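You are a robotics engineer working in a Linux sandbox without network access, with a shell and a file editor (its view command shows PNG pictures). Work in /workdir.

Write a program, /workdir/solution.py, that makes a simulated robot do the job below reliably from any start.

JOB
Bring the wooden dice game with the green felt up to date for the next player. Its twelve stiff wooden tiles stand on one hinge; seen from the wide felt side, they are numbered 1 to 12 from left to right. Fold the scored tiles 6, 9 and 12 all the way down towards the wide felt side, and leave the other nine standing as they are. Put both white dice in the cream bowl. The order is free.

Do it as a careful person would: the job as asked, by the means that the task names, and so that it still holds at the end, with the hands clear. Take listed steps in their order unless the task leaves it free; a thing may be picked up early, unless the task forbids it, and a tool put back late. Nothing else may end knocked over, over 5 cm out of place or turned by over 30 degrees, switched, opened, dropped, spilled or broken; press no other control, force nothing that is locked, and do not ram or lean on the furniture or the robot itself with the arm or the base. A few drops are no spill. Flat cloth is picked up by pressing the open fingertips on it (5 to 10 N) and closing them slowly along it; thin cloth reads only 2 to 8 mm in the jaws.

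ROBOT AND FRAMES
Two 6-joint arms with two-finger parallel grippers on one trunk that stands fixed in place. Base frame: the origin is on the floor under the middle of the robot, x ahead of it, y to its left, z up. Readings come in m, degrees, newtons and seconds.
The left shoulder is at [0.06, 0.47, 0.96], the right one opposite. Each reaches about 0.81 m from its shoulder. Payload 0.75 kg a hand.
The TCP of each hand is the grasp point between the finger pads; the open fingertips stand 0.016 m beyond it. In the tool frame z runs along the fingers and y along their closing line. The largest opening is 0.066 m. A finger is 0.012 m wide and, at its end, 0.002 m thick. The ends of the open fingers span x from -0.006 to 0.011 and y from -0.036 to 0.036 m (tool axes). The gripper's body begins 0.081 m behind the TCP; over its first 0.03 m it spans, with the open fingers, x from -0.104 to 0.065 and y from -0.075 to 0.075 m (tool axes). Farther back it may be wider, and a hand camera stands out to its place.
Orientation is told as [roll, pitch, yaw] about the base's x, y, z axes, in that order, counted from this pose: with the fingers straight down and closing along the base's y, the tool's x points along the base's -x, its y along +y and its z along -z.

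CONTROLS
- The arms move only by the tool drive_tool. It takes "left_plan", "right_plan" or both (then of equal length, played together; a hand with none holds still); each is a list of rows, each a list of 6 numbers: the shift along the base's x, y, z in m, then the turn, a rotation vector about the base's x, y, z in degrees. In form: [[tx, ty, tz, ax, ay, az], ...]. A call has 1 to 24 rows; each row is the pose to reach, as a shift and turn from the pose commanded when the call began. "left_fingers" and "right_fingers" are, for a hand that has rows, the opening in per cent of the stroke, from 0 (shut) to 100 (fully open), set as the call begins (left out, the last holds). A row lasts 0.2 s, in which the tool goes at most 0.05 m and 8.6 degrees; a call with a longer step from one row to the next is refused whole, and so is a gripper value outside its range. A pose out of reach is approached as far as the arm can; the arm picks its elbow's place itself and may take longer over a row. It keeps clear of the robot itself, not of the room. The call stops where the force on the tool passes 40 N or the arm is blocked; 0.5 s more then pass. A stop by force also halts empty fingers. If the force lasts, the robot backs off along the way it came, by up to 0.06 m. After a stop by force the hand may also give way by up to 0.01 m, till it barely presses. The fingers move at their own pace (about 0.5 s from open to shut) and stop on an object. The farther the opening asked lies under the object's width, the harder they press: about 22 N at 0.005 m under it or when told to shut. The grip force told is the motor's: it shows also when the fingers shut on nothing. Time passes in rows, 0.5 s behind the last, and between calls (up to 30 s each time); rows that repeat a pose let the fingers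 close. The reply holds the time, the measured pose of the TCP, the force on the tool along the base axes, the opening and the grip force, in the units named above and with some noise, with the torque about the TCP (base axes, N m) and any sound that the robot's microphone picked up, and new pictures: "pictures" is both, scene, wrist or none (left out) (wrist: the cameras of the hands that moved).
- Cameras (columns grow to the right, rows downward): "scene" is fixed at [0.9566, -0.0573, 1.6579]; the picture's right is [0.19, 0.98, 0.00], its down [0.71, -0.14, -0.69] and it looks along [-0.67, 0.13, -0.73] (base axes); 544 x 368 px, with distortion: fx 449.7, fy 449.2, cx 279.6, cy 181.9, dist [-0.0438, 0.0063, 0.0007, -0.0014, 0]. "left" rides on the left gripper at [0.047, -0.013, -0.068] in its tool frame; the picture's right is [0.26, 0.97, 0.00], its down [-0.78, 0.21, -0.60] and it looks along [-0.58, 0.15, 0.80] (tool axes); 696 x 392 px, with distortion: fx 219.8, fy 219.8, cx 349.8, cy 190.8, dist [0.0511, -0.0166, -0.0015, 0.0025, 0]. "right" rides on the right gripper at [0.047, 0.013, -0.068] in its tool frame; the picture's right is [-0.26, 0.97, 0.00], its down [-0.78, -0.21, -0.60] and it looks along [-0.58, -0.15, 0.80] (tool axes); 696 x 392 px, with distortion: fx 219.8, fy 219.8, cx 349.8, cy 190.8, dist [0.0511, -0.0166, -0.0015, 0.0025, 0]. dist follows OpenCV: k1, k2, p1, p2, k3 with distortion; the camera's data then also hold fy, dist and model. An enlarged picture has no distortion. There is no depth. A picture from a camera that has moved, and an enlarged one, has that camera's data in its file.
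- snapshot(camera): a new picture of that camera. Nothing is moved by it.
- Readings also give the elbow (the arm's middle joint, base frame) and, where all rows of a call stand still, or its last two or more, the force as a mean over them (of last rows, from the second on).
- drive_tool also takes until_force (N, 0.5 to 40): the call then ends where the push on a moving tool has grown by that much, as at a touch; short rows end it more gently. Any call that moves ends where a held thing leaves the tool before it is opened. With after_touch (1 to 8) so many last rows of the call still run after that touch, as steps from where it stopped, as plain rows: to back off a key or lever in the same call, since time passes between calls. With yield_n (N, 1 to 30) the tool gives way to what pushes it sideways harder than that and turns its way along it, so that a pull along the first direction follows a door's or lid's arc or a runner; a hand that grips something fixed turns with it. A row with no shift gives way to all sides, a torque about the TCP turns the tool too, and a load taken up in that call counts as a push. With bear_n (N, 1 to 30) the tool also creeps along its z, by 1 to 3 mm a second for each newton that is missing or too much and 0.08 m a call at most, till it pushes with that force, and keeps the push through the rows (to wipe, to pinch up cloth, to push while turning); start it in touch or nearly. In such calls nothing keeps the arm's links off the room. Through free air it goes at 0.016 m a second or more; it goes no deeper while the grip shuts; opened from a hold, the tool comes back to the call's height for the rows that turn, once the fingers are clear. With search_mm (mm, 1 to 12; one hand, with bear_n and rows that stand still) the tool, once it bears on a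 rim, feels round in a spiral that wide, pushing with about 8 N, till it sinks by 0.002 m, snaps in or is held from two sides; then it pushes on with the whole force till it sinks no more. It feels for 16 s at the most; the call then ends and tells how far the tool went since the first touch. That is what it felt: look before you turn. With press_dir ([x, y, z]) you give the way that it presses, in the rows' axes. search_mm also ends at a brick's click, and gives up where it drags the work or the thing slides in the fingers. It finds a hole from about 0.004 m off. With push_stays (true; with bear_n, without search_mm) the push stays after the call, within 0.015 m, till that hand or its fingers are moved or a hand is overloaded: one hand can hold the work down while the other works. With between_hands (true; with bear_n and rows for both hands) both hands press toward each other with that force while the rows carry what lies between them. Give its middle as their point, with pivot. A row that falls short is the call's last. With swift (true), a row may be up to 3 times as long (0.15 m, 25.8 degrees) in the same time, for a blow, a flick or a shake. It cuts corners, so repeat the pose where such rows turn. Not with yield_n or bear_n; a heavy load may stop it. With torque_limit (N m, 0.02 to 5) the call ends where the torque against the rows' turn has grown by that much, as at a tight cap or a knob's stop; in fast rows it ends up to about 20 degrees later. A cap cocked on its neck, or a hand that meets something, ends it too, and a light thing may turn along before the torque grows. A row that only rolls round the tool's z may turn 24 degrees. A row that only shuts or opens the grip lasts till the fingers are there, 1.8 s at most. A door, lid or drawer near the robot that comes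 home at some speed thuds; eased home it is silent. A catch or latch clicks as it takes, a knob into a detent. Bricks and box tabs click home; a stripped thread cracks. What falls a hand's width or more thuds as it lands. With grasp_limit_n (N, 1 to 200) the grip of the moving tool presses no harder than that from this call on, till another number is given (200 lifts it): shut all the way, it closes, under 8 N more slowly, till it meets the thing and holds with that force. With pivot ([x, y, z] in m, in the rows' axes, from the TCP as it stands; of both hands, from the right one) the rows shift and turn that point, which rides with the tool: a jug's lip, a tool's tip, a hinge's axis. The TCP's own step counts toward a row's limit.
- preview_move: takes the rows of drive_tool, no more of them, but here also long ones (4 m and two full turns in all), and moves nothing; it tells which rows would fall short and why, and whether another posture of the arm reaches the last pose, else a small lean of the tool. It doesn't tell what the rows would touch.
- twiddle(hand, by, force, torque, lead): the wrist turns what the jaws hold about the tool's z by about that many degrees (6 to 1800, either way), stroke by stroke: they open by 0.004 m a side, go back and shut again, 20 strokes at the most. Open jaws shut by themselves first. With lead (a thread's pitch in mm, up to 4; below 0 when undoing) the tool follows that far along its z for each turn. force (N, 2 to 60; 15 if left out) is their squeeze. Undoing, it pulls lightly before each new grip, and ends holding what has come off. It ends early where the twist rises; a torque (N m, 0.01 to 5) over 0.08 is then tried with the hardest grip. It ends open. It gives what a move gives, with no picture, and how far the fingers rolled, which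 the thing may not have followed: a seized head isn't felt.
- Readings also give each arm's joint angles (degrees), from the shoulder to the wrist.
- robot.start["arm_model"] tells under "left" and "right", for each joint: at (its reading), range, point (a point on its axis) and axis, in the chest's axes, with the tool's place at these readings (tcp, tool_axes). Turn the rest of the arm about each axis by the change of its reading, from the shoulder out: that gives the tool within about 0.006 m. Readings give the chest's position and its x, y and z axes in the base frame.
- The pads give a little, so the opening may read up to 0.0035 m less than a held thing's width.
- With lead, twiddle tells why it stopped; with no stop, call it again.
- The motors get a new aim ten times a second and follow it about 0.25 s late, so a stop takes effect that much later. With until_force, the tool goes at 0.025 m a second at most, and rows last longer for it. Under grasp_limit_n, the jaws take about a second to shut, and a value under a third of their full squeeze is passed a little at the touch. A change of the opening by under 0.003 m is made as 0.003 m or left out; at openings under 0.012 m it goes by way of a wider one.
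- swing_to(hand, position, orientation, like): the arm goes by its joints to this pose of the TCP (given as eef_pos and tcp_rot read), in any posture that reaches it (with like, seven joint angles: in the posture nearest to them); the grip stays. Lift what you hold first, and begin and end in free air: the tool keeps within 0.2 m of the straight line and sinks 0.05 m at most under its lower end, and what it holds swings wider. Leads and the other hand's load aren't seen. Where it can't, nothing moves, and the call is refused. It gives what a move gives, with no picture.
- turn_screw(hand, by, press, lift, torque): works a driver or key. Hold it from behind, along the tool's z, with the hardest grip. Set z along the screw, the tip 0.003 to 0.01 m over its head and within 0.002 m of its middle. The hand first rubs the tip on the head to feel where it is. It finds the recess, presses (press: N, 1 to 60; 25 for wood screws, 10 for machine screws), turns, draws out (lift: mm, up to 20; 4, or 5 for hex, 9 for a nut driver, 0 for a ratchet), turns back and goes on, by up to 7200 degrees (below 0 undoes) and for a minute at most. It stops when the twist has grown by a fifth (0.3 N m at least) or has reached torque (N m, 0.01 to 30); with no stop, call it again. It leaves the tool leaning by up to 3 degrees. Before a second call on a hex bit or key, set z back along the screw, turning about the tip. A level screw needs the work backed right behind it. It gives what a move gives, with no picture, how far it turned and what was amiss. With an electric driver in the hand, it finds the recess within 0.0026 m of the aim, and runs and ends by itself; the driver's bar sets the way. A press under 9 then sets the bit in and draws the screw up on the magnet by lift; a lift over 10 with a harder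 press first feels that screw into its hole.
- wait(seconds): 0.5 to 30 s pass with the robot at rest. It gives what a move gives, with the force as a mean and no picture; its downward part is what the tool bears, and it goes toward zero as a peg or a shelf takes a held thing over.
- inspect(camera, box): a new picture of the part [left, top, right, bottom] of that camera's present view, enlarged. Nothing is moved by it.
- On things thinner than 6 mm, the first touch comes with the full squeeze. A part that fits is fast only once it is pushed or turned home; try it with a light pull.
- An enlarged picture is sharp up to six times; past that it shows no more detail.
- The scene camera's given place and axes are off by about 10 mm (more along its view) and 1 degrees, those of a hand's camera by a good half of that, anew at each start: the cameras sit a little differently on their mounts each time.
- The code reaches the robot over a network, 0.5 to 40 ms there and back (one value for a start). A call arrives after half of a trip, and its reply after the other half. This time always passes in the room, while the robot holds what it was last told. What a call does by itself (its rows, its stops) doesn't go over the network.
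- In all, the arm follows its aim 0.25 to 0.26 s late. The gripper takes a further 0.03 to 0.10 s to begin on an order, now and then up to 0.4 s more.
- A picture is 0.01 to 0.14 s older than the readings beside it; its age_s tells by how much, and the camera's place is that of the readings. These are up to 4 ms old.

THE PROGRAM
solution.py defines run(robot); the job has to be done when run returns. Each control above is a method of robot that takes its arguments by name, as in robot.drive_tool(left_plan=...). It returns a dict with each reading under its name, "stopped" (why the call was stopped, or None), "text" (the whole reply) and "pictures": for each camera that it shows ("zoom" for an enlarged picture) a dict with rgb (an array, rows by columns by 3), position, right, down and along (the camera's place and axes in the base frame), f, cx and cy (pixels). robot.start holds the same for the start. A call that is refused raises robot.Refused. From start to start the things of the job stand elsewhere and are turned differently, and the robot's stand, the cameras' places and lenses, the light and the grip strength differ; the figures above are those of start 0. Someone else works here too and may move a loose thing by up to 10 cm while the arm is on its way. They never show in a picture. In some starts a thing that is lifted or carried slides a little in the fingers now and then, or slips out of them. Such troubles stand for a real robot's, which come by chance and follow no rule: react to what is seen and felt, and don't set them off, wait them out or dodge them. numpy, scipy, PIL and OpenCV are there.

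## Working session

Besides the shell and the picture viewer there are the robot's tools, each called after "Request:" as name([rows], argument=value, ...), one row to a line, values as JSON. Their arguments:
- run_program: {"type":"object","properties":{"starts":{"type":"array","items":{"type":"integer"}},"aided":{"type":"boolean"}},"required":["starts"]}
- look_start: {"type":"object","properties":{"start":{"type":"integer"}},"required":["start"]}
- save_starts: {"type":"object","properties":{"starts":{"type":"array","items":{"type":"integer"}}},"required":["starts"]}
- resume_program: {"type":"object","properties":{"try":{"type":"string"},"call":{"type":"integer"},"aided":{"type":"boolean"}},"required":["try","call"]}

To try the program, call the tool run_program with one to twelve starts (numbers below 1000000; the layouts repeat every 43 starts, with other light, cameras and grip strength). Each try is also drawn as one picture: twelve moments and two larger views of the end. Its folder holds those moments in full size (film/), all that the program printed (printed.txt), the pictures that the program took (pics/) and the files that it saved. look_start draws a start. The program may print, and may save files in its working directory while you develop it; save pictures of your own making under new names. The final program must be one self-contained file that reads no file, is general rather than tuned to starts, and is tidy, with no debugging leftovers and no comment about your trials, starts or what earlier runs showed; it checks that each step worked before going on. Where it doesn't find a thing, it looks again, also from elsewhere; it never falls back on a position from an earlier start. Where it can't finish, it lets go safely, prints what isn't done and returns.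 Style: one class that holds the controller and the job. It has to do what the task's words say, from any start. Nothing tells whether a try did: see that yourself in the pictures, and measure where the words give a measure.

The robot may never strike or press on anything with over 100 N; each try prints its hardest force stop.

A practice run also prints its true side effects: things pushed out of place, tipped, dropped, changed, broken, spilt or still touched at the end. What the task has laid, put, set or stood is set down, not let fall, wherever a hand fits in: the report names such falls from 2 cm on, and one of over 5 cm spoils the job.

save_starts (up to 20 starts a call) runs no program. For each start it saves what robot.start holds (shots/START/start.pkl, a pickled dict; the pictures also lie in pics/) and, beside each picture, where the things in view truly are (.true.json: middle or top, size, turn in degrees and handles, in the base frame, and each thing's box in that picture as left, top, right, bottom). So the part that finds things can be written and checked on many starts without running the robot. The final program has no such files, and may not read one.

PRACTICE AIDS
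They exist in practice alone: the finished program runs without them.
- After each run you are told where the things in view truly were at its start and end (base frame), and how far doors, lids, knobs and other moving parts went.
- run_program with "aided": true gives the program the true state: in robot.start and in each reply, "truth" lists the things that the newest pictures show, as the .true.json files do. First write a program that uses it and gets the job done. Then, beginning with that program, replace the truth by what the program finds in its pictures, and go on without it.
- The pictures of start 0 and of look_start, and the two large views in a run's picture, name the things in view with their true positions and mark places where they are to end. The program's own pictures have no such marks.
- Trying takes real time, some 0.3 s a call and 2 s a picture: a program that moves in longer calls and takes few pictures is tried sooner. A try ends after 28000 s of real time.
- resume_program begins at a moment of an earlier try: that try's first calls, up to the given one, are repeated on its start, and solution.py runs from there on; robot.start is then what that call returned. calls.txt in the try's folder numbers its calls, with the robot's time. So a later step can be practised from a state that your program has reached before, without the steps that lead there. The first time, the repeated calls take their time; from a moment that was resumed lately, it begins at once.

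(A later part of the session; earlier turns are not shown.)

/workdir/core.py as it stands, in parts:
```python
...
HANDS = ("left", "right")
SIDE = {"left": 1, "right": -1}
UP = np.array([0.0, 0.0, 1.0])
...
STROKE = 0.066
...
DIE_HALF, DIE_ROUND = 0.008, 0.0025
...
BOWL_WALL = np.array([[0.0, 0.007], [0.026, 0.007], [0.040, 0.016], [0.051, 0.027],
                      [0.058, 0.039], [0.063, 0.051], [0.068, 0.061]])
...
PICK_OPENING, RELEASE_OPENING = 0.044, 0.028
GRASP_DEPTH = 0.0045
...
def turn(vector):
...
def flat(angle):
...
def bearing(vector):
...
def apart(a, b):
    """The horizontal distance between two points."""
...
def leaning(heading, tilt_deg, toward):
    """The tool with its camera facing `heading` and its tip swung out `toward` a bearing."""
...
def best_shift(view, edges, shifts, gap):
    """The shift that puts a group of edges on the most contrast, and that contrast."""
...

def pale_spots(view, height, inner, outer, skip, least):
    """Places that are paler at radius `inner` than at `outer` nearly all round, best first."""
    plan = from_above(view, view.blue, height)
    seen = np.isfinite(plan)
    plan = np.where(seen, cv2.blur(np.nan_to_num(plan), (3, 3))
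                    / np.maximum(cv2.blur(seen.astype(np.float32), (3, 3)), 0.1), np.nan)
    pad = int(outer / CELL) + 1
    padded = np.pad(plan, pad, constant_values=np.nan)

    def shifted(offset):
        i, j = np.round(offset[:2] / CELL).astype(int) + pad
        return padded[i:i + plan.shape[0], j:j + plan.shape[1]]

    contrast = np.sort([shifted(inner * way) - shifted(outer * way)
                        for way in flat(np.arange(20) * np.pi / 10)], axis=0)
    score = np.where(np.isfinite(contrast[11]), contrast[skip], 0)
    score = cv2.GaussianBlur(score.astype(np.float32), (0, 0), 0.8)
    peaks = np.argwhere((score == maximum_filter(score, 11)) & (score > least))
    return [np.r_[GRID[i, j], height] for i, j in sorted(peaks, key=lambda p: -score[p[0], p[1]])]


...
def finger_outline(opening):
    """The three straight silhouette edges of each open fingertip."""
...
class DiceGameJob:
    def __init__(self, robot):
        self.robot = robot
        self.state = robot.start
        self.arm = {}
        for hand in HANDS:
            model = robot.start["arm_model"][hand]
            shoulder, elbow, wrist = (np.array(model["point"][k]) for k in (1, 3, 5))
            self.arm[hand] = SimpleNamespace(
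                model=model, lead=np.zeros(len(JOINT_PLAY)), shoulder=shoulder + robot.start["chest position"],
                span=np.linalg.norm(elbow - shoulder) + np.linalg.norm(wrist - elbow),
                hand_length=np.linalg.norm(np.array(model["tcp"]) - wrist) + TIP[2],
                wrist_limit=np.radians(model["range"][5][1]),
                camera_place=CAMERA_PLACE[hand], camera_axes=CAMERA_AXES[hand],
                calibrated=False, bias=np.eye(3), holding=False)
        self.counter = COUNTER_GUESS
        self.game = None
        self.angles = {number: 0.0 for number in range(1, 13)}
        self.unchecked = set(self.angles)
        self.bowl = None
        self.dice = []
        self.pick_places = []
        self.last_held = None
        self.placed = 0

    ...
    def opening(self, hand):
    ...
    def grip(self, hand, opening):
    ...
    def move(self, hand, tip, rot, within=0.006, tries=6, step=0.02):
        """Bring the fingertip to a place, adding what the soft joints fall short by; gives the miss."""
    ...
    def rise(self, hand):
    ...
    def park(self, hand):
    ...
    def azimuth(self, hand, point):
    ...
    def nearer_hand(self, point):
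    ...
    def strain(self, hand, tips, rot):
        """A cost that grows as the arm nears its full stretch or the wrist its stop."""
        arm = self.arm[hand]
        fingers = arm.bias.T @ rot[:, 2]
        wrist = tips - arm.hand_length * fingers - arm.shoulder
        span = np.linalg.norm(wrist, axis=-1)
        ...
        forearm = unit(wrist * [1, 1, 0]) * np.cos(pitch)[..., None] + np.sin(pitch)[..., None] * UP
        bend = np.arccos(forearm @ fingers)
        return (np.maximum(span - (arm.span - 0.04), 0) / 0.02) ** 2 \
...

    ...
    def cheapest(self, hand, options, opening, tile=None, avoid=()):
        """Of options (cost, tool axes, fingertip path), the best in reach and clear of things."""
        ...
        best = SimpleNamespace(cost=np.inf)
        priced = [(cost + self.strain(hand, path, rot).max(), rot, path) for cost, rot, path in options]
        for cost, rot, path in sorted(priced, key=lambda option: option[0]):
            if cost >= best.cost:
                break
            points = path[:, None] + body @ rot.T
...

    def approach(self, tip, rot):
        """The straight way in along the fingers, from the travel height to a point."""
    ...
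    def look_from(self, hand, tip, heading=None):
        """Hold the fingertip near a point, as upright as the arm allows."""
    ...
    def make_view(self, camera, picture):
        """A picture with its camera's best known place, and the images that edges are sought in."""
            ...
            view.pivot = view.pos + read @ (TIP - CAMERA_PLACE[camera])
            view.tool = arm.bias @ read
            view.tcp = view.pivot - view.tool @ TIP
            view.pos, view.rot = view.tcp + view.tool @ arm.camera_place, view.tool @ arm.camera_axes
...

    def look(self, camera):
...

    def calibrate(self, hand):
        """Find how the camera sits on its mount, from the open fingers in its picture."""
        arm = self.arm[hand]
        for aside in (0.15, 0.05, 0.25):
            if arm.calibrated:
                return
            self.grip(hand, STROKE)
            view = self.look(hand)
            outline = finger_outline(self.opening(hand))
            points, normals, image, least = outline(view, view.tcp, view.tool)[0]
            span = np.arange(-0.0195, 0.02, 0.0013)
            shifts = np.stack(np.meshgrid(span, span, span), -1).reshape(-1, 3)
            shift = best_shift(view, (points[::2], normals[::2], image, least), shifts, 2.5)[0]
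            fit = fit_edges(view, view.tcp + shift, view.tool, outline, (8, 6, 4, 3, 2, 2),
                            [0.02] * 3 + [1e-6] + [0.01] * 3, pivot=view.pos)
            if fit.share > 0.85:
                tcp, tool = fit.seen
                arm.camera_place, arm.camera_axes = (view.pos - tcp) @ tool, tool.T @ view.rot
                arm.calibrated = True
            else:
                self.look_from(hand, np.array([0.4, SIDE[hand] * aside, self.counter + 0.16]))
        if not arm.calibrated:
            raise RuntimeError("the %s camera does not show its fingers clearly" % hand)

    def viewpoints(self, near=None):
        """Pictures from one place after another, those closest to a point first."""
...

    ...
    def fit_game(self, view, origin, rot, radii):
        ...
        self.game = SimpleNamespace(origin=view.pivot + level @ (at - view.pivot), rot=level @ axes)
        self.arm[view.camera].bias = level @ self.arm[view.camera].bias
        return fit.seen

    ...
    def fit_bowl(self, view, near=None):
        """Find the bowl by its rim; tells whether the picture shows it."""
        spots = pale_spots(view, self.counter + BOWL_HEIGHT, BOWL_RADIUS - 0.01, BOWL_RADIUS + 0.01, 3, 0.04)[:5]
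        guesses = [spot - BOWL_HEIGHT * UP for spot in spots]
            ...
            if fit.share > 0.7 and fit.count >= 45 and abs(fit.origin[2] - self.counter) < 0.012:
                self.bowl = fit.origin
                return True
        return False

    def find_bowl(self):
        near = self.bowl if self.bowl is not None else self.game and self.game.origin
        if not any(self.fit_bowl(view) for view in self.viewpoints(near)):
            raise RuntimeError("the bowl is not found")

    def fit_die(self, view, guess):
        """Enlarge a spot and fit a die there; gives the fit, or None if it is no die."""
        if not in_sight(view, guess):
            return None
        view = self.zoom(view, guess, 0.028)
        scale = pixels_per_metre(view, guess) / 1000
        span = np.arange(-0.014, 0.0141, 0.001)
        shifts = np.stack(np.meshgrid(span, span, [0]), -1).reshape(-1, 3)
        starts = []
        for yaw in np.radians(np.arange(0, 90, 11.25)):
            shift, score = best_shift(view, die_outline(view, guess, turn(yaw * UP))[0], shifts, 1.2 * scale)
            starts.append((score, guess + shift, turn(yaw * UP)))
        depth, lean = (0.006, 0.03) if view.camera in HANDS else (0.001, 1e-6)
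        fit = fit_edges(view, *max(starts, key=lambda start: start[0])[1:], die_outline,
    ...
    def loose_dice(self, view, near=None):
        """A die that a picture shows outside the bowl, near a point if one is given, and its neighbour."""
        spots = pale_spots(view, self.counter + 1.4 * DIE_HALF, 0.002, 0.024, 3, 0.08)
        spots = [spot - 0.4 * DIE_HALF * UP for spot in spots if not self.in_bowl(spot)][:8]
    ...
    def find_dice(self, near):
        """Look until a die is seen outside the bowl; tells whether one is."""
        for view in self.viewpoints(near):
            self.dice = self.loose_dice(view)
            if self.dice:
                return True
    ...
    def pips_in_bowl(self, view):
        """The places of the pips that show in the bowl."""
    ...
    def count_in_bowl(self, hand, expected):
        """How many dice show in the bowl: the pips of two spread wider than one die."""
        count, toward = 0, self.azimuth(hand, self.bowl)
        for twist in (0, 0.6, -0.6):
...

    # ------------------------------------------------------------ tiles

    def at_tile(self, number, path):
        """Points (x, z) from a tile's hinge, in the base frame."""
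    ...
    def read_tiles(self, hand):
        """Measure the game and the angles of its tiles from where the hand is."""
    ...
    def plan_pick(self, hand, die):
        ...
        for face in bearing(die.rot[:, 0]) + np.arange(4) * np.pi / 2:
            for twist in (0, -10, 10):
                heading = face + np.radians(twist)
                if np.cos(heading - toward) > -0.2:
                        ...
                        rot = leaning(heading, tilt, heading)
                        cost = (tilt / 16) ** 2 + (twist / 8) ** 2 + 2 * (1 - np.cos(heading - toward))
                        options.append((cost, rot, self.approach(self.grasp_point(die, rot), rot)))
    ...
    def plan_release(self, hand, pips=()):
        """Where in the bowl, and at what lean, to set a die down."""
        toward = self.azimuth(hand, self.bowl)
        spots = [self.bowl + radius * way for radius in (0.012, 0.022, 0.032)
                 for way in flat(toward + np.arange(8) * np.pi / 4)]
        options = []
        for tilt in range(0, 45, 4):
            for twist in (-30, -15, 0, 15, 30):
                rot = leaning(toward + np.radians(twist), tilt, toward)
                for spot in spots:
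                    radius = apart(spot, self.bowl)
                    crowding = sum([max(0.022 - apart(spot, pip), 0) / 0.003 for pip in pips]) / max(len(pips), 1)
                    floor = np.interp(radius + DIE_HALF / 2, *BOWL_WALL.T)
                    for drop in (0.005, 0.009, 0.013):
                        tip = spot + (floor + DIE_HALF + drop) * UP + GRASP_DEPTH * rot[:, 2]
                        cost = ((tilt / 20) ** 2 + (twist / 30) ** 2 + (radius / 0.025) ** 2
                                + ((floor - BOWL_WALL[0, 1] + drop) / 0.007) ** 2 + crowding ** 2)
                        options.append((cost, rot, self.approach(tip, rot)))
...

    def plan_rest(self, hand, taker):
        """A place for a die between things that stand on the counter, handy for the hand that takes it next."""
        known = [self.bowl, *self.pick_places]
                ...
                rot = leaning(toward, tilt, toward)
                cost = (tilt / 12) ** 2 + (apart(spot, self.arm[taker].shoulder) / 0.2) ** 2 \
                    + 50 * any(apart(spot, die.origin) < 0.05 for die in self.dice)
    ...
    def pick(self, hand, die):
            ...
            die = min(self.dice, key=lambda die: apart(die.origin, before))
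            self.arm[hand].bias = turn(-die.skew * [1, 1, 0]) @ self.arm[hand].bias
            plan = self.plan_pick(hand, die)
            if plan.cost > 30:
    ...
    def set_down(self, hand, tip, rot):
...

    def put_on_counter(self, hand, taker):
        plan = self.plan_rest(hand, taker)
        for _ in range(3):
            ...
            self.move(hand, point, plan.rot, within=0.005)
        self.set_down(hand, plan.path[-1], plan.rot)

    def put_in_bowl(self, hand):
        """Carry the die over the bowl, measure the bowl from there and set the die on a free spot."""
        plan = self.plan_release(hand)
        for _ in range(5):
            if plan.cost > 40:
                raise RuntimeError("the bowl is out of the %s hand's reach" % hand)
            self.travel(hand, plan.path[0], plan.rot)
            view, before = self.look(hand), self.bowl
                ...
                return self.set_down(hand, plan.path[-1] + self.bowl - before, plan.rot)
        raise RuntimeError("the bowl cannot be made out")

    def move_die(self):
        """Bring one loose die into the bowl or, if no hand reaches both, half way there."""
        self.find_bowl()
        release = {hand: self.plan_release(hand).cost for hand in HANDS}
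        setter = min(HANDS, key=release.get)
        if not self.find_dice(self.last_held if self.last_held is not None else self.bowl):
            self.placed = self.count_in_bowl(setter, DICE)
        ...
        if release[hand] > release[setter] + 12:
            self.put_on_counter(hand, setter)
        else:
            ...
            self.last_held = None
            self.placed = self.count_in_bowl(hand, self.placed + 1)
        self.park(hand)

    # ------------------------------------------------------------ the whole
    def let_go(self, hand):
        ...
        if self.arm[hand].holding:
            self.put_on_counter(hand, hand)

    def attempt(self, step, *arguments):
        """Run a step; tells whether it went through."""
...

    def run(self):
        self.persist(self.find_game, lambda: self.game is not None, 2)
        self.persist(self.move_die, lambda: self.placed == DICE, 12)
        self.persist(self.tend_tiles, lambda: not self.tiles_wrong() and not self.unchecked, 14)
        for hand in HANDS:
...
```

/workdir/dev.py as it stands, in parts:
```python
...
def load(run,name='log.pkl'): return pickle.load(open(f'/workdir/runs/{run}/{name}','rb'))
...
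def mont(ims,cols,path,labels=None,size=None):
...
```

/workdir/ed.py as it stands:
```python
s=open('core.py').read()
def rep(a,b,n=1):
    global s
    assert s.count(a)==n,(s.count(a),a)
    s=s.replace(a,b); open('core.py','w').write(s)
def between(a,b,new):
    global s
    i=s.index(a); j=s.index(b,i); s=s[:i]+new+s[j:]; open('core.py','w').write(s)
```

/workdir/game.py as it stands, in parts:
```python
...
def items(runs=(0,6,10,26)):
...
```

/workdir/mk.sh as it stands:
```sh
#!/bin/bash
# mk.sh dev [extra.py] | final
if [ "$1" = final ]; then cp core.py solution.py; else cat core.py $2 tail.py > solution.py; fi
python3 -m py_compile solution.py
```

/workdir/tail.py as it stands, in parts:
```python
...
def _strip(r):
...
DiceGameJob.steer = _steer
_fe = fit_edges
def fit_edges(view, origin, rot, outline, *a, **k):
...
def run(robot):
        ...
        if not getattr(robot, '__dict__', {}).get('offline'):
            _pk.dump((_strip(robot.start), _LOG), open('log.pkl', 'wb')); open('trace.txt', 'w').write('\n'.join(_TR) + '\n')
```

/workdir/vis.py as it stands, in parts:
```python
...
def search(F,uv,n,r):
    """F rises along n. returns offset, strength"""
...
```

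```bash
cd /workdir && grep -v "steer\|grip\|die_ou\|game_o" runs/007_start2/trace.txt | sed -n 1,48p | cut -c1-150; echo; grep -v "steer\|grip\|game_o" runs/007_start13/trace.txt | sed -n '1,200p' | grep -A22 -m1 ">> put_in_bowl" | cut -c1-150;  grep -B12 -m1 '!! pick' runs/007_start13/trace.txt | cut -c1-150
```

```text
0/0 >> find_game
3/1 move right [0.47, -0.286, 1.12] err [-0.5, 0.3, 1.9] F [2.0, 0.0, -7.0]
4/2     finger fit([0.4644, -0.2889, 1.1448] yaw -180 skew [-0.3, 0.0, 0.6] n 64 sh 0.94)
5/3 fit_game True [0.5627, -0.2855, 0.9228] -1.317 bias [-0.2, -0.9, 0.0]
5/3 >> find_bowl
6/4     rim_ou fit([0.6039, 0.0084, 0.925] yaw 0 skew [0.1, 1.2, 0.0] n 120 sh 1.00)
6/4 fit_bowl scene True [0.6039, 0.0084, 0.925]
6/4 cheapest plan(left cost 42.4 gap -2.5 tilt 44 head -40 end [0.6155, -0.0014, 0.9418])
6/4 cheapest plan(right cost 74.0 gap -4.5 tilt 44 head 80 end [0.5983, 0.0194, 0.9498])
6/4 >> find_dice [0.6039, 0.0084, 0.925]
8/6 fit_die scene [0.706, -0.394, 0.9308] False
9/7 fit_die scene [0.526, 0.19, 0.9308] True
9/7 cheapest plan(left cost 0.6 gap 13.3 tilt 12 head -15 end [0.5313, 0.1902, 0.9267])
9/7 cheapest plan(right cost 8918.7 gap 6.9 tilt 40 head 65 end [0.5316, 0.1931, 0.9276])
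9/7 >> pick left fit([0.5304, 0.1904, 0.9311] yaw 75 skew [0.0, 0.0, 0.0] n 57 sh 0.79)
9/7 cheapest plan(left cost 0.6 gap 13.3 tilt 12 head -15 end [0.5313, 0.1902, 0.9267])
11/7 move left [0.5085, 0.1962, 1.0378] err [1.3, -0.4, 2.6] F [-1.0, -1.0, -9.0]
12/8     finger fit([0.5115, 0.195, 1.0558] yaw 165 skew [0.0, 0.2, -0.5] n 63 sh 0.93)
14/10 fit_die left [0.532, 0.19, 0.9308] True
14/10 cheapest plan(left cost 1.0 gap 8.4 tilt 12 head -15 end [0.5388, 0.1853, 0.9217])
16/10 move left [0.515, 0.1918, 1.0378] err [-0.9, -0.8, -6.8] F [-22.0, 15.0, -12.0]
18/10 move left [0.5317, 0.1872, 0.956] err [1.2, 0.6, 1.5] F [-21.0, 14.0, -7.0]
20/12 fit_die left [0.5379, 0.1856, 0.9261] True
21/12 move left [0.5417, 0.185, 0.9338] err [-0.0, -0.0, -0.6] F [4.0, -3.0, 7.0]
23/14 fit_die left [0.5432, 0.1846, 0.9265] True
24/14 move left [0.5449, 0.1845, 0.9206] err [-0.8, -0.7, -0.6] F [-12.0, 8.0, 1.0]
26/14 move left [0.5204, 0.19, 1.0378] err [4.5, -3.3, 1.4] F [-5.0, 5.0, -10.0]
26/14 >> put_in_bowl left
26/14 cheapest plan(left cost 73.4 gap -4.5 tilt 44 head -2 end [0.6141, 0.0155, 0.9498])
26/14 !! put_in_bowl RuntimeError("the bowl is out of the left hand's reach")
26/14 >> put_on_counter left left
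26/14 cheapest plan(left cost 9.7 gap 10.4 tilt 16 head -31 end [0.545, 0.1841, 0.9247])
27/14 move left [0.5171, 0.2006, 1.0378] err [-0.0, -0.2, -4.9] F [24.0, -14.0, 8.0]
28/15     rim_ou fit([0.6864, 0.3372, 0.9226] yaw 0 skew [-1.1, -0.2, -0.0] n 11 sh 0.15)
28/15     rim_ou fit([0.7107, 0.3632, 0.923] yaw -0 skew [0.4, -0.4, 0.0] n 20 sh 0.26)
28/15 fit_bowl left False [0.6039, 0.0084, 0.925]
29/16 fit_die left [0.456, 0.07, 0.9308] False
30/17 fit_die left [0.545, 0.1841, 0.9247] False
30/17 cheapest plan(left cost 9.7 gap 10.4 tilt 16 head -31 end [0.545, 0.1841, 0.9247])
30/17 move left [0.5171, 0.2006, 1.0378] err [-0.0, -0.2, -4.9] F [24.0, -14.0, 8.0]
32/17 move left [0.5403, 0.1869, 0.9439] err [2.0, -0.6, 0.9] F [-19.0, 13.0, -5.0]
32/17 >> set_down left [0.545, 0.1841, 0.9247]
33/17 move left [0.545, 0.1841, 0.9247] err [-0.2, 0.5, -0.9] F [4.0, -1.0, 6.0]
36/17 move left [0.5153, 0.2013, 1.0378] err [-0.6, 1.5, -1.8] F [24.0, -14.0, 10.0]
36/17 >> find_bowl
37/18     rim_ou fit([0.6037, 0.0087, 0.925] yaw -0 skew [0.1, 1.2, 0.0] n 120 sh 1.00)
37/18 fit_bowl scene True [0.6037, 0.0087, 0.925]
37/18 cheapest plan(left cost 70.5 gap -2.5 tilt 44 head -40 end [0.6152, -0.0011, 0.9418])

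36/24 >> put_in_bowl left
36/24 cheapest plan(left cost 6.9 gap 6.8 tilt 32 head -20 end [0.5965, 0.0525, 0.9439])
38/24 move left [0.5503, 0.0876, 1.0368] err [0.8, -0.7, 4.7] F [-10.0, 8.0, -8.0]
39/25     rim_ou fit([0.5873, 0.0523, 0.9218] yaw -0 skew [-0.7, 0.2, -0.0] n 10 sh 0.11)
39/25     rim_ou fit([0.7234, -0.2159, 0.9219] yaw -0 skew [0.0, 0.2, 0.0] n 26 sh 0.40)
39/25     rim_ou fit([0.7205, -0.2279, 0.9217] yaw -0 skew [-0.4, -0.2, 0.0] n 25 sh 0.37)
39/25     rim_ou fit([0.6787, -0.1724, 0.9224] yaw -0 skew [-1.0, -0.6, 0.0] n 30 sh 0.42)
39/25     rim_ou fit([0.7299, -0.2475, 0.9211] yaw 0 skew [0.5, -0.2, 0.0] n 24 sh 0.35)
39/25     rim_ou fit([0.6835, -0.1501, 0.9217] yaw -0 skew [-0.4, 0.3, 0.0] n 18 sh 0.27)
39/25 fit_bowl left False [0.593, 0.0658, 0.9237]
40/26     rim_ou fit([0.5924, 0.0634, 0.9227] yaw -0 skew [-1.5, 0.3, -0.0] n 80 sh 0.67)
40/26     rim_ou fit([0.3521, 0.3706, 0.9216] yaw 0 skew [0.2, -0.4, -0.0] n 19 sh 0.28)
40/26     rim_ou fit([0.7154, -0.693, 0.9217] yaw 0 skew [0.3, -0.2, 0.0] n 19 sh 0.29)
40/26     rim_ou fit([0.3671, 0.3342, 0.9217] yaw 0 skew [0.2, -0.2, -0.0] n 15 sh 0.18)
40/26     rim_ou fit([0.3499, 0.3452, 0.9216] yaw -0 skew [0.3, -0.5, -0.0] n 20 sh 0.25)
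40/26 fit_bowl scene False [0.593, 0.0658, 0.9237]
40/26 !! put_in_bowl RuntimeError('the bowl cannot be made out')
40/26 >> put_on_counter left left
40/26 cheapest plan(left cost 4.0 gap 19.5 tilt 0 head -55 end [0.2884, 0.1403, 0.9292])
41/26 move left [0.2884, 0.1403, 1.0368] err [2.4, 0.5, 3.0] F [11.0, -15.0, 4.0]
42/27 fit_bowl left False [0.593, 0.0658, 0.9237]
43/28     die_ou fit([0.342, 0.162, 0.9298] yaw 0 skew [0.0, 0.0, 0.0] n 0 sh 0.00)
43/28 fit_die left [0.334, 0.172, 0.9298] False
13/9     finger fit([0.4042, 0.1521, 1.0901] yaw 136 skew [-0.1, 0.1, -0.2] n 68 sh 1.00)
15/11     die_ou fit([0.3375, 0.1215, 0.9305] yaw 2 skew [0.0, 1.1, 0.0] n 13 sh 0.18)
15/11 fit_die left [0.338, 0.124, 0.9298] False
16/12     die_ou fit([0.3793, 0.0609, 0.93] yaw 1 skew [-0.1, 0.0, 0.0] n 5 sh 0.07)
16/12 fit_die left [0.376, 0.066, 0.9298] False
17/13     die_ou fit([0.3774, 0.0747, 0.9298] yaw 11 skew [-0.0, 0.0, -0.0] n 2 sh 0.03)
17/13 fit_die left [0.376, 0.086, 0.9298] False
18/14     die_ou fit([0.378, 0.092, 0.9298] yaw 0 skew [0.0, 0.0, 0.0] n 0 sh 0.00)
18/14 fit_die left [0.376, 0.102, 0.9298] False
19/15     die_ou fit([0.3805, 0.0268, 0.9297] yaw -1 skew [0.0, 0.0, 0.0] n 7 sh 0.13)
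19/15 fit_die left [0.378, 0.028, 0.9298] False
19/15 fit_die left [0.2966, 0.1351, 0.9301] False
19/15 !! pick RuntimeError('the die is not where it was seen')
```

```bash
cd /workdir && cat > pv.py <<'E'
"""pv.py cols run:i,j,k [run:...]  -> v1.png of the program's pictures (numbers as in trace)"""
import glob,cv2,sys,os
from dev import *
def pics(run): return sorted((f for f in glob.glob(f'runs/{run}/pics/*.png') if not os.path.basename(f).startswith('000_')),key=lambda f:int(os.path.basename(f).split('_')[0]))
if __name__=='__main__':
    ims=[];lab=[]
    for a in sys.argv[2:]:
        run,ix=a.split(':'); fs=pics(run)
        for i in ix.split(','): ims.append(cv2.imread(fs[int(i)-1])[...,::-1]); lab.append(run[4:]+':'+i)
    c=int(sys.argv[1]); w=min(696,1500//c); mont(ims,c,'v1.png',lab,(w,w*392//696))
E
grep -m8 -n "finger\|fit_bowl" runs/007_start13/trace.txt | cut -c1-150; python3 pv.py 3 007_start13:8,9,10,25,26,4
```

```text
7:4/2     finger fit([0.4611, -0.3907, 1.1289] yaw -180 skew [-0.1, -0.2, 0.3] n 66 sh 0.97)
13:6/4 fit_bowl scene True [0.593, 0.066, 0.9237]
29:11/8     finger fit([0.3022, 0.1331, 1.0382] yaw 106 skew [0.0, -0.3, -0.8] n 55 sh 0.81)
33:13/9     finger fit([0.4042, 0.1521, 1.0901] yaw 136 skew [-0.1, 0.1, -0.2] n 68 sh 1.00)
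48:20/16 fit_bowl scene True [0.593, 0.0658, 0.9237]
91:39/25 fit_bowl left False [0.593, 0.0658, 0.9237]
97:40/26 fit_bowl scene False [0.593, 0.0658, 0.9237]
103:42/27 fit_bowl left False [0.593, 0.0658, 0.9237]
```

View /workdir/v1.png

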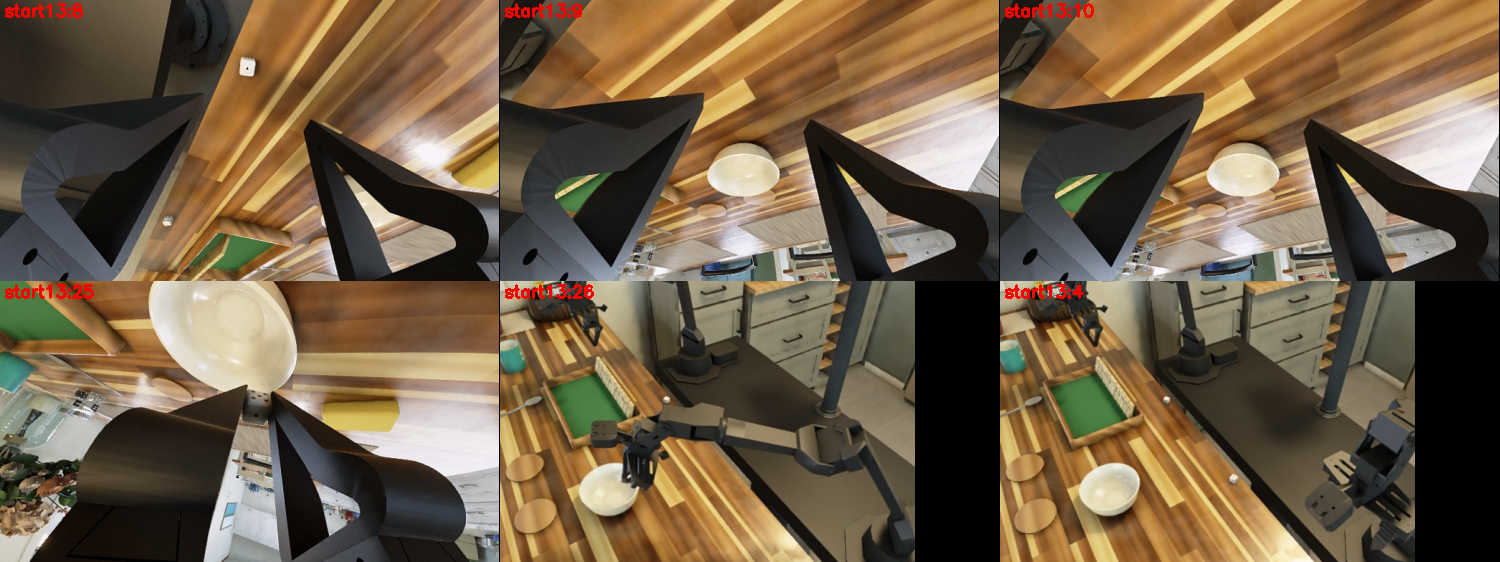

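```bash
cd /workdir && python3 - <<'E'
from ed import *
rep("def pale_spots(view, height, inner, outer, skip, least):","def pale_spots(view, height, inner, outer, least):")
rep('''    score = np.where(np.isfinite(contrast[11]), contrast[skip], 0)
''','''    ways = np.isfinite(contrast).sum(0)
    score = np.where(ways >= 8, np.take_along_axis(contrast, ways[None] // 6, 0)[0] * ways / 20, 0)
''')
rep("BOWL_RADIUS + 0.01, 3, 0.04)[:5]","BOWL_RADIUS + 0.01, 0.025)[:6]")
rep("0.002, 0.024, 3, 0.08)","0.002, 0.024, 0.08)")
rep('''                self.bowl = fit.origin
                return True
''','''                self.bowl = fit.origin
                self.straighten(view, fit)
                return True
''')
rep('''    def viewpoints(self''','''    def straighten(self, view, fit):
        """Things stand upright, so the lean that a fit shows is the hand's own."""
        if view.camera in HANDS:
            arm = self.arm[view.camera]
            arm.bias = turn(-fit.skew * [1, 1, 0]) @ view.bias

    def viewpoints(self''')
rep('''            view.tool = arm.bias @ read
''','''            view.bias, view.tool = arm.bias, arm.bias @ read
''')
rep('''            self.arm[hand].bias = turn(-die.skew * [1, 1, 0]) @ self.arm[hand].bias
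''','''            self.straighten(view, die)
''')
rep("self.arm[view.camera].bias = level @ self.arm[view.camera].bias","self.arm[view.camera].bias = level @ view.bias")
between('    def calibrate(self','    def straighten(','''    def calibrate(self, hand):
        """Find how the camera sits on its mount, from the open fingers in its picture."""
        arm = self.arm[hand]
        self.grip(hand, STROKE)
        for aside in (0.2, 0.05, 0.3, None):
            view = self.look(hand)
            outline = finger_outline(self.opening(hand))
            points, normals, image, least = outline(view, view.tcp, view.tool)[0]
            span = np.arange(-0.0195, 0.02, 0.0013)
            shifts = np.stack(np.meshgrid(span, span, span), -1).reshape(-1, 3)
            shift = best_shift(view, (points[::2], normals[::2], image, least), shifts, 2.5)[0]
            fit = fit_edges(view, view.tcp + shift, view.tool, outline, (8, 6, 4, 3, 2, 2),
                            [0.02] * 3 + [1e-6] + [0.01] * 3, pivot=view.pos)
            if fit.share > 0.85:
                tcp, tool = fit.seen
                arm.camera_place, arm.camera_axes = (view.pos - tcp) @ tool, tool.T @ view.rot
                return
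            if aside:
                self.look_from(hand, np.array([0.4, SIDE[hand] * aside, self.counter + 0.16]))
        raise RuntimeError("the %s camera does not show its fingers clearly" % hand)

''')
import ed,re
ed.s=re.sub(r"\n +self\.calibrate\(hand\)","",ed.s)
rep("calibrated=False, ","")
rep('''    def run(self):
''','''    def run(self):
        for hand in HANDS:
            self.attempt(self.calibrate, hand)
''')
# vectorised pricing
rep('''        fingers = arm.bias.T @ rot[:, 2]
''','''        fingers = rot[..., 2] @ arm.bias
''')
rep("bend = np.arccos(forearm @ fingers)","bend = np.arccos(np.clip((forearm * fingers).sum(-1), -1, 1))")
rep('''        priced = [(cost + self.strain(hand, path, rot).max(), rot, path) for cost, rot, path in options]
        for cost, rot, path in sorted(priced, key=lambda option: option[0]):
            if cost >= best.cost:
''','''        costs, rots, paths = (np.array(part) for part in zip(*options))
        costs = costs + self.strain(hand, paths, rots[:, None]).max(1)
        order = np.argsort(costs)
        for cost, rot, path in zip(costs[order], rots[order], paths[order]):
            if cost >= best.cost:
''')
between('''        toward = self.azimuth(hand, self.bowl)
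        spots = [self.bowl + radius''','    def plan_rest(','''        toward = self.azimuth(hand, self.bowl)
        places = []
        for radius in (0.012, 0.022, 0.032, 0.042):
            slope = np.interp(radius + DIE_HALF / 2, *BOWL_WALL.T) - BOWL_WALL[0, 1]
            for spot in self.bowl + radius * flat(toward + np.arange(8) * np.pi / 4):
                crowding = np.mean([max(0.022 - apart(spot, pip), 0) / 0.003 for pip in pips] or [0])
                places += [((radius / 0.025) ** 2 + (fall / 0.007) ** 2 + crowding ** 2,
                            spot + (BOWL_WALL[0, 1] + DIE_HALF + fall) * UP)
                           for fall in (0.005, 0.009, 0.013, 0.017, 0.023, 0.03) if fall > slope + 0.002]
        options = [(cost + (tilt / 20) ** 2 + (twist / 30) ** 2, rot, self.approach(place + GRASP_DEPTH * rot[:, 2], rot))
                   for tilt in range(0, 45, 4) for twist in (-25, 0, 25)
                   for rot in [leaning(toward + np.radians(twist), tilt, toward)] for cost, place in places]
        return self.cheapest(hand, options, RELEASE_OPENING, avoid=pips)

''')
rep('''    def plan_rest(self, hand, taker):
        """A place for a die between things that stand on the counter, handy for the hand that takes it next."""''',
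'''    def plan_rest(self, hand, near):
        """A free place for a die toward a point; between things that stand on the counter, so never off it."""''')
rep("(apart(spot, self.arm[taker].shoulder) / 0.2) ** 2","apart(spot, near) / 0.03")
rep("def put_on_counter(self, hand, taker):","def put_on_counter(self, hand, near):")
rep("self.plan_rest(hand, taker)","self.plan_rest(hand, near)",2)
rep('''        self.set_down(hand, plan.path[-1], plan.rot)

''','''        self.set_down(hand, plan.path[-1], plan.rot)
        self.dice.append(SimpleNamespace(origin=plan.path[-1], rot=turn(bearing(plan.rot[:, 0]) * UP)))

''')
rep("self.put_on_counter(hand, hand)","self.put_on_counter(hand, self.pick_places[-1])")
rep("self.put_on_counter(hand, setter)","self.put_on_counter(hand, self.arm[setter].shoulder)")
rep('''            for twist in (0, -10, 10):
                heading = face''','''            for twist in (0, -10, 10, -22, 22, 45):
                heading = face''')
rep("(tilt / 16) ** 2 + (twist / 8) ** 2 + 2 *","(tilt / 16) ** 2 + abs(twist) / 4 + 2 *")
between('    def find_bowl(self)','    def fit_die(','''    def find_bowl(self):
        """Find the bowl and measure it from close by."""
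        for view in self.viewpoints(self.bowl if self.bowl is not None else self.game and self.game.origin):
            if self.fit_bowl(view) and any(self.bowl_views(self.nearer_hand(self.bowl))):
                return
        raise RuntimeError("the bowl is not found")

    def bowl_views(self, hand):
        """Pictures from over the bowl, from different sides, in which its rim is found."""
        toward = self.azimuth(hand, self.bowl)
        for heading in toward + np.array([0, 0.6, -0.6]):
            self.look_from(hand, self.bowl + 0.13 * UP - 0.035 * flat(heading), heading)
            self.grip(hand, STROKE)
            view = self.look(hand)
            if self.fit_bowl(view, self.bowl):
                yield view

''')
between('''        count, toward = 0, self.azimuth(hand, self.bowl)''','    # ------------------------------------------------------------ tiles','''        count = 0
        for view in self.bowl_views(hand):
            pips = self.pips_in_bowl(view)
            if len(pips):
                count = max(count, 1 + int(apart(pips[:, None], pips).max() > 2.6 * DIE_HALF))
            if count >= expected:
                return expected
        return count

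''')
rep('''        self.find_bowl()
        release = {''','''        if not self.bowl_known:
            self.find_bowl()
        release = {''')
rep("any(self.bowl_views(self.nearer_hand(self.bowl))):\n                return\n","any(self.bowl_views(self.nearer_hand(self.bowl))):\n                self.bowl_known = True\n                return\n")
rep('''        self.bowl = None
        self.dice = []
''','''        self.bowl = None
        self.bowl_known = False
        self.dice = []
''')
rep('''        raise RuntimeError("the bowl cannot be made out")
''','''        self.bowl_known = False
        raise RuntimeError("no way into the bowl is found")
''')
rep('''            if plan.cost > 40:
                raise RuntimeError("the bowl is out of the %s hand's reach" % hand)
''','''            if plan.cost > 45:
                break
''')
rep("plan.cost > 40:\n                continue","plan.cost > 45:\n                continue")
rep("        if not self.find_dice(self.last_held if","        if not self.dice and not self.find_dice(self.last_held if")
rep('''        """Look until a die is seen outside the bowl; tells whether one is."""
''','''        """Look until a die is seen outside the bowl; tells whether one is."""
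        for hand in HANDS:
            self.park(hand)
''')
rep('''            self.placed = self.count_in_bowl(hand, self.placed + 1)
        self.park(hand)
''','''            self.placed = self.count_in_bowl(hand, self.placed + 1)
''')
E
python3 - <<'E'
s=open('/workdir/tail.py').read()
s=s.replace("_fe = fit_edges","""import copy as _cp
_VIEWS = []
_mv = DiceGameJob.make_view
def _make_view(s, camera, picture):
    _VIEWS.append(_cp.deepcopy(dict(camera=camera, picture={k: v for k, v in picture.items() if k != 'rgb'}, state=_strip(s.state), job={k: v for k, v in vars(s).items() if k not in ('robot', 'state')})))
    return _mv(s, camera, picture)
DiceGameJob.make_view = _make_view
_fe = fit_edges""")
s=s.replace("_pk.dump((_strip(robot.start), _LOG), open('log.pkl', 'wb'));","_pk.dump((_strip(robot.start), _LOG), open('log.pkl', 'wb')); _pk.dump(_VIEWS, open('views.pkl', 'wb'));")
open('/workdir/tail.py','w').write(s)
E
cat > rv.py <<'E'
import pickle,cv2,numpy as np,core,functools
from pv import pics
class R: pass
@functools.lru_cache(8)
def views(run): return pickle.load(open(f'runs/{run}/views.pkl','rb')),pics(run),pickle.load(open(f'runs/{run}/log.pkl','rb'))[0]
def view(run,i):
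    import copy
    V,fs,st=views(run); v=copy.deepcopy(V[i-1]); r=R(); r.start=st; j=core.DiceGameJob(r); vars(j).update(v['job']); j.state=v['state']
    return j,j.make_view(v['camera'],dict(v['picture'],rgb=cv2.imread(fs[i-1])[...,::-1].copy()))
E
./mk.sh dev; cat offl.py; time python3 plans.py | sed -n '3p;4p;14p;19p;21p'; grep "steer" runs/007_start0/trace.txt | awk '{$1="";$2="";print}' | sed -n '60,125p' | paste - - - | cut -c1-200
```

```text
# offline check of the detectors on the saved starts
import pickle,json,time,numpy as np,core as C
from types import SimpleNamespace as N
for s in range(30):
    d=pickle.load(open(f'shots/{s}/start.pkl','rb')); J=C.DiceGameJob(N(start=d)); T=json.load(open(f'shots/{s}/pics/000_scene.true.json'))['things']
    g=[t for t in T if t['name']=='dice game'][0]['centre']; b=[t for t in T if t['name']=='bowl'][0]['centre']; dice=[t['centre'] for t in T if t['name']=='dice']
    v=J.make_view('scene',d['pictures']['scene']); t0=time.time()
    m=J.felt_middle(v); ok=J.fit_bowl(v)
    sp=[p for p in C.pale_spots(v,0.92+0.0112,0.002,0.024,2,0.08) if not J.in_bowl(p)]
    rank=[[i for i,p in enumerate(sp) if C.apart(p,np.array(x))<0.035][:2] for x in dice]
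    print(s,'game',None if m is None else np.round((m-g)[:2]*1000),'bowl',ok and np.round((J.bowl-b)[:2]*1000),'dice',rank,len(sp),round(time.time()-t0,1))
 2 g[ 0.56 -0.28] b[ 0.58 -0.  ] r2/9 r0/0 r0/0 |rel l19/40/2 r16/40/3 |[0.39 0.04] l1/13 r3/10 |[0.54 0.18] l1/13 r99/6
 3 g[ 0.55 -0.42] b[ 0.53 -0.03] r0/3 r0/0 r0/0 |rel l12/36/4 r5/24/8 |[ 0.38 -0.1 ] l4/9 r0/16 |[0.4  0.02] l1/12 r2/12
13 g[ 0.5  -0.36] b[0.57 0.03] r0/3 r0/0 r0/0 |rel l9/32/5 r23/44/3 |[ 0.29 -0.24] l99/7 r0/16 |[0.29 0.14] l0/16 r6/8
18 g[ 0.55 -0.29] b[ 0.55 -0.01] r1/6 r0/0 r0/0 |rel l11/36/4 r8/32/5 |[0.4  0.04] l1/13 r2/11 |[0.52 0.11] l2/12 r99/-7
20 g[ 0.56 -0.23] b[0.6  0.05] r4/15 r0/6 r0/0 |rel l12/36/4 r38/44/2 |[ 0.31 -0.  ] l1/13 r0/14 |[0.3  0.14] l0/16 r3/9
  r [-18.0, 0.0, -35.0] miss [-0.4, -0.9, 1.3]	  r [-1.0, 1.0, -30.0] miss [-0.0, -0.0, -0.6]	  r [12.0, -0.0, -1.0] miss [-0.2, -0.5, -1.0]
  r [18.0, 0.0, 1.0] miss [-0.5, -0.7, 0.6]	  r [22.0, 0.0, -2.0] miss [0.2, -0.8, -2.1]	  r [15.0, 1.0, -7.0] miss [-0.6, 2.8, -1.1]
  r [1.0, -3.0, 1.0] miss [0.5, 1.7, 1.0]	  r [9.0, -2.0, -14.0] miss [0.8, -0.1, -0.4]	  r [1.0, 0.0, -11.0] miss [-0.9, -0.6, 3.0]
  r [1.0, 1.0, -3.0] miss [-0.9, -0.6, 3.1]	  r [1.0, 1.0, -3.0] miss [-0.4, -0.3, 3.1]	  r [-7.0, -6.0, 88.0] miss [0.2, -1.2, -16.8]
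  r [-0.0, 1.0, 17.0] miss [-4.8, -5.1, 0.4]	  r [-47.0, 13.0, 11.0] miss [2.3, 3.2, 6.3]	  r [-2.0, -3.0, -6.0] miss [-0.1, -0.9, -0.2]
  r [-18.0, 0.0, -38.0] miss [1.1, -3.4, 0.8]	  r [-2.0, 4.0, -29.0] miss [-2.4, -0.7, -3.9]	  r [2.0, 1.0, 4.0] miss [0.2, -0.4, 5.0]
  r [-0.0, 1.0, -5.0] miss [-0.7, -0.5, -0.3]	  r [13.0, 0.0, -2.0] miss [0.4, 0.2, 0.7]	  r [18.0, -1.0, -1.0] miss [-0.0, 0.6, -1.3]
  r [22.0, -1.0, 0.0] miss [-0.2, -0.2, 0.4]	  r [15.0, -0.0, -9.0] miss [0.6, -0.3, -0.5]	  r [8.0, 0.0, -12.0] miss [1.3, 1.7, 0.6]
  r [1.0, -2.0, -12.0] miss [-0.0, -0.3, 2.4]	  r [-7.0, -6.0, 88.0] miss [-4.1, -4.3, -34.4]	  r [3.0, 4.0, 34.0] miss [-4.6, -2.0, 2.5]
  r [-48.0, -67.0, 5.0] miss [1.1, 0.9, 4.0]	  r [-18.0, -1.0, -38.0] miss [0.5, -0.5, 1.4]	  r [-1.0, 0.0, -29.0] miss [-1.7, -0.0, -1.1]
  r [14.0, -0.0, -1.0] miss [0.3, -2.3, 2.7]	  r [-0.0, 2.0, -3.0] miss [0.9, 2.2, 0.8]	  r [-1.0, -2.0, -1.0] miss [1.0, -0.1, -1.2]
  r [17.0, -0.0, 1.0] miss [-2.1, 0.4, 0.7]	  r [24.0, -1.0, -2.0] miss [0.2, 0.6, -1.2]	  r [15.0, -1.0, -8.0] miss [0.6, 0.2, 1.0]
  r [8.0, -0.0, -14.0] miss [-0.3, 0.1, -1.5]	  r [2.0, -0.0, -9.0] miss [-0.5, 0.6, 1.8]	  r [1.0, -0.0, 88.0] miss [2.3, 0.7, -2.7]
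  r [-62.0, -76.0, 12.0] miss [1.1, 0.9, 7.1]	  r [-1.0, -1.0, -7.0] miss [0.8, -1.3, 0.3]	  r [-19.0, 0.0, -36.0] miss [-0.9, -2.9, 0.2]
  r [1.0, 2.0, -28.0] miss [-2.4, 0.8, -2.0]	  r [2.0, -1.0, 2.0] miss [0.8, -0.6, -0.4]	  r [11.0, 1.0, -2.0] miss [-1.0, 0.2, 0.9]
  r [19.0, -0.0, -1.0] miss [1.0, 1.5, 3.4]	  r [-1.0, -1.0, -3.0] miss [0.5, 1.3, 3.1]	  r [-0.0, -1.0, -3.0] miss [-1.5, 1.2, 2.8]
  r [24.0, -1.0, -4.0] miss [-0.3, -4.3, -11.5]	  r [0.0, 4.0, 11.0] miss [0.5, 0.3, 3.4]	  r [-0.0, -0.0, -3.0] miss [-0.7, -0.3, -3.1]
  r [16.0, 0.0, -6.0] miss [0.5, 0.5, 1.1]	  r [8.0, -1.0, -14.0] miss [2.5, 0.4, 3.3]	  r [-2.0, -0.0, -3.0] miss [-2.1, 0.2, -3.1]
  r [2.0, -0.0, 3.0] miss [-0.3, 0.3, -2.2]	  r [2.0, -0.0, -9.0] miss [3.5, 0.6, 3.3]	  r [-3.0, -1.0, -3.0] miss [2.9, -0.1, 1.1]
  r [-3.0, 0.0, -1.0] miss [-0.2, -1.0, 1.4]	  r [0.0, 1.0, 89.0] miss [-3.1, 1.7, -0.6]	  r [-9.0, -104.0, 24.0] miss [-0.6, 2.6, 1.2]
  r [2.0, 228.0, -2.0] miss [0.1, -2.9, -4.9]	  r [-168.0, -346.0, 97.0] miss [1.7, 1.9, 9.0]	
real	0m20.218s
user	0m20.257s
sys	0m0.092s
```

```bash
cd /workdir && grep -n "miss \[-0.3, -4.3" runs/007_start0/trace.txt; n=$(grep "miss \[-0.3, -4.3" runs/007_start0/trace.txt | cut -d/ -f1); python3 slack.py 007_start0 right | awk -v n=$n '$1>n-9 && $1<n+7'; python3 calls.py 007_start0 $((n-4)) $((n+2)) | cut -c1-150
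```

```text
345:166/49       steer r [24.0, -1.0, -4.0] miss [-0.3, -4.3, -11.5]
158    1.0 -0.56  -0.3 |   -3.7  1.18  -0.1 |   12.0 -0.13  -5.4 |   -8.4  0.18  -3.7  q [10. 84.]
160    0.4 -0.23  -0.1 |    0.7 -1.10  -2.1 |    4.8  0.47  -2.2 |   -5.4 -0.26  -0.2  q [10. 89.]
161   -0.6 -0.13   0.2 |    0.4 -0.96   1.4 |   -0.8  1.55   5.5 |    0.5 -0.75   3.0  q [11. 88.]
162   -0.5 -0.01   0.2 |    1.7 -1.09   1.6 |   -2.2  1.52   5.7 |    0.5 -0.51   3.4  q [13. 86.]
163   -1.3  0.09   0.5 |    2.9 -1.36  -0.5 |   -4.7  1.20   4.0 |    1.1 -0.57   3.1  q [16. 81.]
164   -0.1  0.15   1.2 |    0.0 -1.55  -8.4 |    0.1 -0.32  -8.7 |    0.1 -0.52  -2.5  q [16. 81.]
165    0.0  0.18   1.3 |   -0.2 -1.97  -9.3 |    0.4 -0.24  -9.7 |    0.0 -0.15  -2.4  q [15. 81.]
166   -1.8 -0.10   0.1 |    5.1 -1.11   1.8 |   -4.8  1.88   5.8 |    1.3 -0.90   3.4  q [20. 77.]
167    0.3 -0.38  -0.3 |   -0.9  1.08   2.6 |   -1.5  1.40   0.6 |    0.8 -0.41  -0.7  q [20. 75.]
168    0.0 -0.20   0.5 |   -0.2  0.80  -0.5 |    1.5  0.94  -5.8 |   -1.2 -0.50  -4.1  q [19. 77.]
169   -0.9 -0.07   0.1 |    3.4 -0.85   2.0 |   -4.2  1.49   6.2 |    1.0 -0.55   3.8  q [23. 72.]
170   -0.7 -0.18  -0.3 |    1.4 -1.16  -1.2 |   -0.2  1.15   0.3 |   -2.3 -0.45   1.1  q [24. 72.]
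171    0.3 -0.32  -0.5 |    0.7 -0.72  -0.7 |    0.3  0.56   1.1 |    0.9 -0.50   1.1  q [25. 72.]
172   -0.1  0.01  -0.1 |   -0.2  1.77   2.0 |    0.0  0.81  -0.8 |   -0.5 -0.04  -1.5  q [25. 72.]
162 r 2 rows [11.4 -0.1 -1.9] [-0.2 -0.2  0. ] {} -> [ 0.4137 -0.2489  0.9974] [-1.0, 0.5, -1.1] F [-15.  -8.  -5.] op 0.0 t 175.0  
163 r 4 rows [18.9 -0.4 -1.5] [ 0.1 -0.   0.1] {} -> [ 0.4336 -0.2479  0.9999] [-0.6, -0.1, -1.0] F [-15.  -8.  -1.] op 0.0 t 176.3  
164 r 2 rows [-5.3 -3.9 -9.4] [-0.9  1.6 -0. ] {} -> [ 0.4331 -0.2481  0.9996] [-0.6, 0.1, -0.9] F [ 8.  8. 19.] op 0.0 t 177.3  
165 r 2 rows [ 0.5 -0.6 -3.1] [-0.2  0.1 -0.3] {} -> [ 0.4312 -0.2482  0.9993] [-0.4, 0.4, -0.9] F [10.  9. 23.] op 0.0 t 178.3  
166 r 4 rows [26.5  0.3  1.6] [-0.1 -0.6  0.1] {} -> [ 0.4547 -0.2535  0.984 ] [-2.0, 1.5, -1.3] F [-17.  -9.  -6.] op 0.0 t 179.6  
167 r 3 rows [-2.7  5.9 29.9] [ 2.4 -3.   0.6] {} -> [ 0.4552 -0.2492  0.9989] [-0.9, 0.3, -0.9] F [ 5.  2. -5.] op 0.0 t 180.8  
168 r 2 rows [ -1.9  -2.6 -11.1] [-0.4  0.8 -0.4] {} -> [ 0.454  -0.2498  0.9924] [-0.9, 0.4, -0.9] F [19. 12.  3.] op 0.0 t 181.7  
```

```bash
cd /workdir && python3 - <<'E'
from ed import *
between('        for point in path:\n','        self.read_tiles(hand)\n\n    def tiles_wrong','''        for point in path:
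            tries = {path[0]: 4, path[-1]: 2}.get(point, 1)
            if self.move(hand, self.at_tile(number, point), rot, within=0.0025, tries=tries, step=0.006) > 0.011:
                raise RuntimeError("the fingertips left their way round tile %d" % number)
        self.angles[number] = angle
        self.rise(hand)
''')
E
sed -i 's/0.002,0.024,2,0.08/0.002,0.024,0.08/' offl.py; python3 offl.py | awk '{printf "%s; ", $0} END {print ""}' | sed 's/game \[[^]]*\]//g' | fold -w 220; ./mk.sh dev
cat > sm.py <<'E'
"""one-line summaries of traces: sm.py 008"""
import sys,glob,re,numpy as np
for d in sorted(glob.glob(f'runs/{sys.argv[1]}_*'),key=lambda d:int(d.split('start')[1])):
    L=open(d+'/trace.txt').read().splitlines()
    g=lambda p:[l for l in L if re.search(p,l)]
    F=[np.linalg.norm(eval(l.split(' F ')[1])) for l in g(' move ')]
    sh=lambda p:' '.join(l.split('sh ')[1][1:4] for l in g(p))
    last=[];
    for i,l in enumerate(L):
        if '>> set_down' in l:
            c=[x for x in L[:i] if 'cheapest' in x][-1]; last.append(re.search(r'\((\w)\w+ cost (\S+) gap (\S+) tilt (\S+)',c).groups())
    print(d[5:],L[-1].split()[0],'Fmax %.0f'%max(F),'fing',sh('finger'),'set',['/'.join(x) for x in last],'cnt',[l.split('count_in_bowl ')[1] for l in g(' count_in_bowl')],'views',len(g('>> view_tile')),'push',[l.split()[-1] for l in g('>> push_tile')],'failfit b%d g%d d%d'%(len(g('fit_bowl [lr].*False')),len(g('fit_game False')),len(g('fit_die .*False'))),g('read_tiles')[-1].split('read_tiles')[1] if g('read_tiles') else '')
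    for l in g('!!|STOPPED')[:8]: print('     ',l[:130])
E
```

```text
0  bowl False dice [[1], [0]] 54 0.3; 1  bowl [26. 20.] dice [[0], [1]] 45 0.2; 2  bowl [20. 12.] dice [[1], [0]] 64 0.2; 3  bowl [10. 10.] dice [[0], [2]] 54 0.2; 4  bowl [11. 13.] dice [[0], [1, 31]] 54 0.2; 5  bowl [1
0. 11.] dice [[0, 8], [1]] 55 0.2; 6  bowl [56. 26.] dice [[0, 28], []] 57 0.2; 7  bowl [-13.   8.] dice [[1, 40], [0, 20]] 71 0.2; 8  bowl [24. -8.] dice [[0], [1, 11]] 27 0.2; 9  bowl [28. 27.] dice [[0], [1]] 55 0.2; 
10  bowl [ 6. 26.] dice [[], []] 51 0.2; 11  bowl False dice [[1], [0, 29]] 54 0.3; 12  bowl [ 13. -11.] dice [[0, 1], [1, 40]] 47 0.2; 13  bowl [19. 37.] dice [[0], [1]] 63 0.2; 14  bowl [ 2. -2.] dice [[1], [0]] 41 0.2
; 15  bowl [-7. -3.] dice [[0], [1]] 48 0.2; 16  bowl [ 9. 10.] dice [[1], [0]] 41 0.2; 17  bowl [-15.   8.] dice [[1, 65], [0]] 78 0.2; 18  bowl [19. 21.] dice [[0, 16], [1, 47]] 49 0.2; 19  bowl [1. 4.] dice [[1], [0]]
 39 0.2; 20  bowl [12. 16.] dice [[0], [1]] 52 0.2; 21  bowl [15. 14.] dice [[0], [0, 1]] 50 0.2; 22  bowl [10. -6.] dice [[0], []] 43 0.2; 23  bowl [-11.  -0.] dice [[1, 35], [0, 9]] 38 0.2; 24  bowl [-5. -3.] dice [[0]
, [1]] 88 0.2; 25  bowl [25. -7.] dice [[1, 10], [0, 24]] 48 0.2; 26  bowl [ 20. -41.] dice [[0, 18], [1]] 28 0.2; 27  bowl False dice [[2], []] 63 0.2; 28  bowl [13. -2.] dice [[1], [0]] 34 0.2; 29  bowl [ 5. -8.] dice 
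[[0], [1]] 34 0.2; 
```

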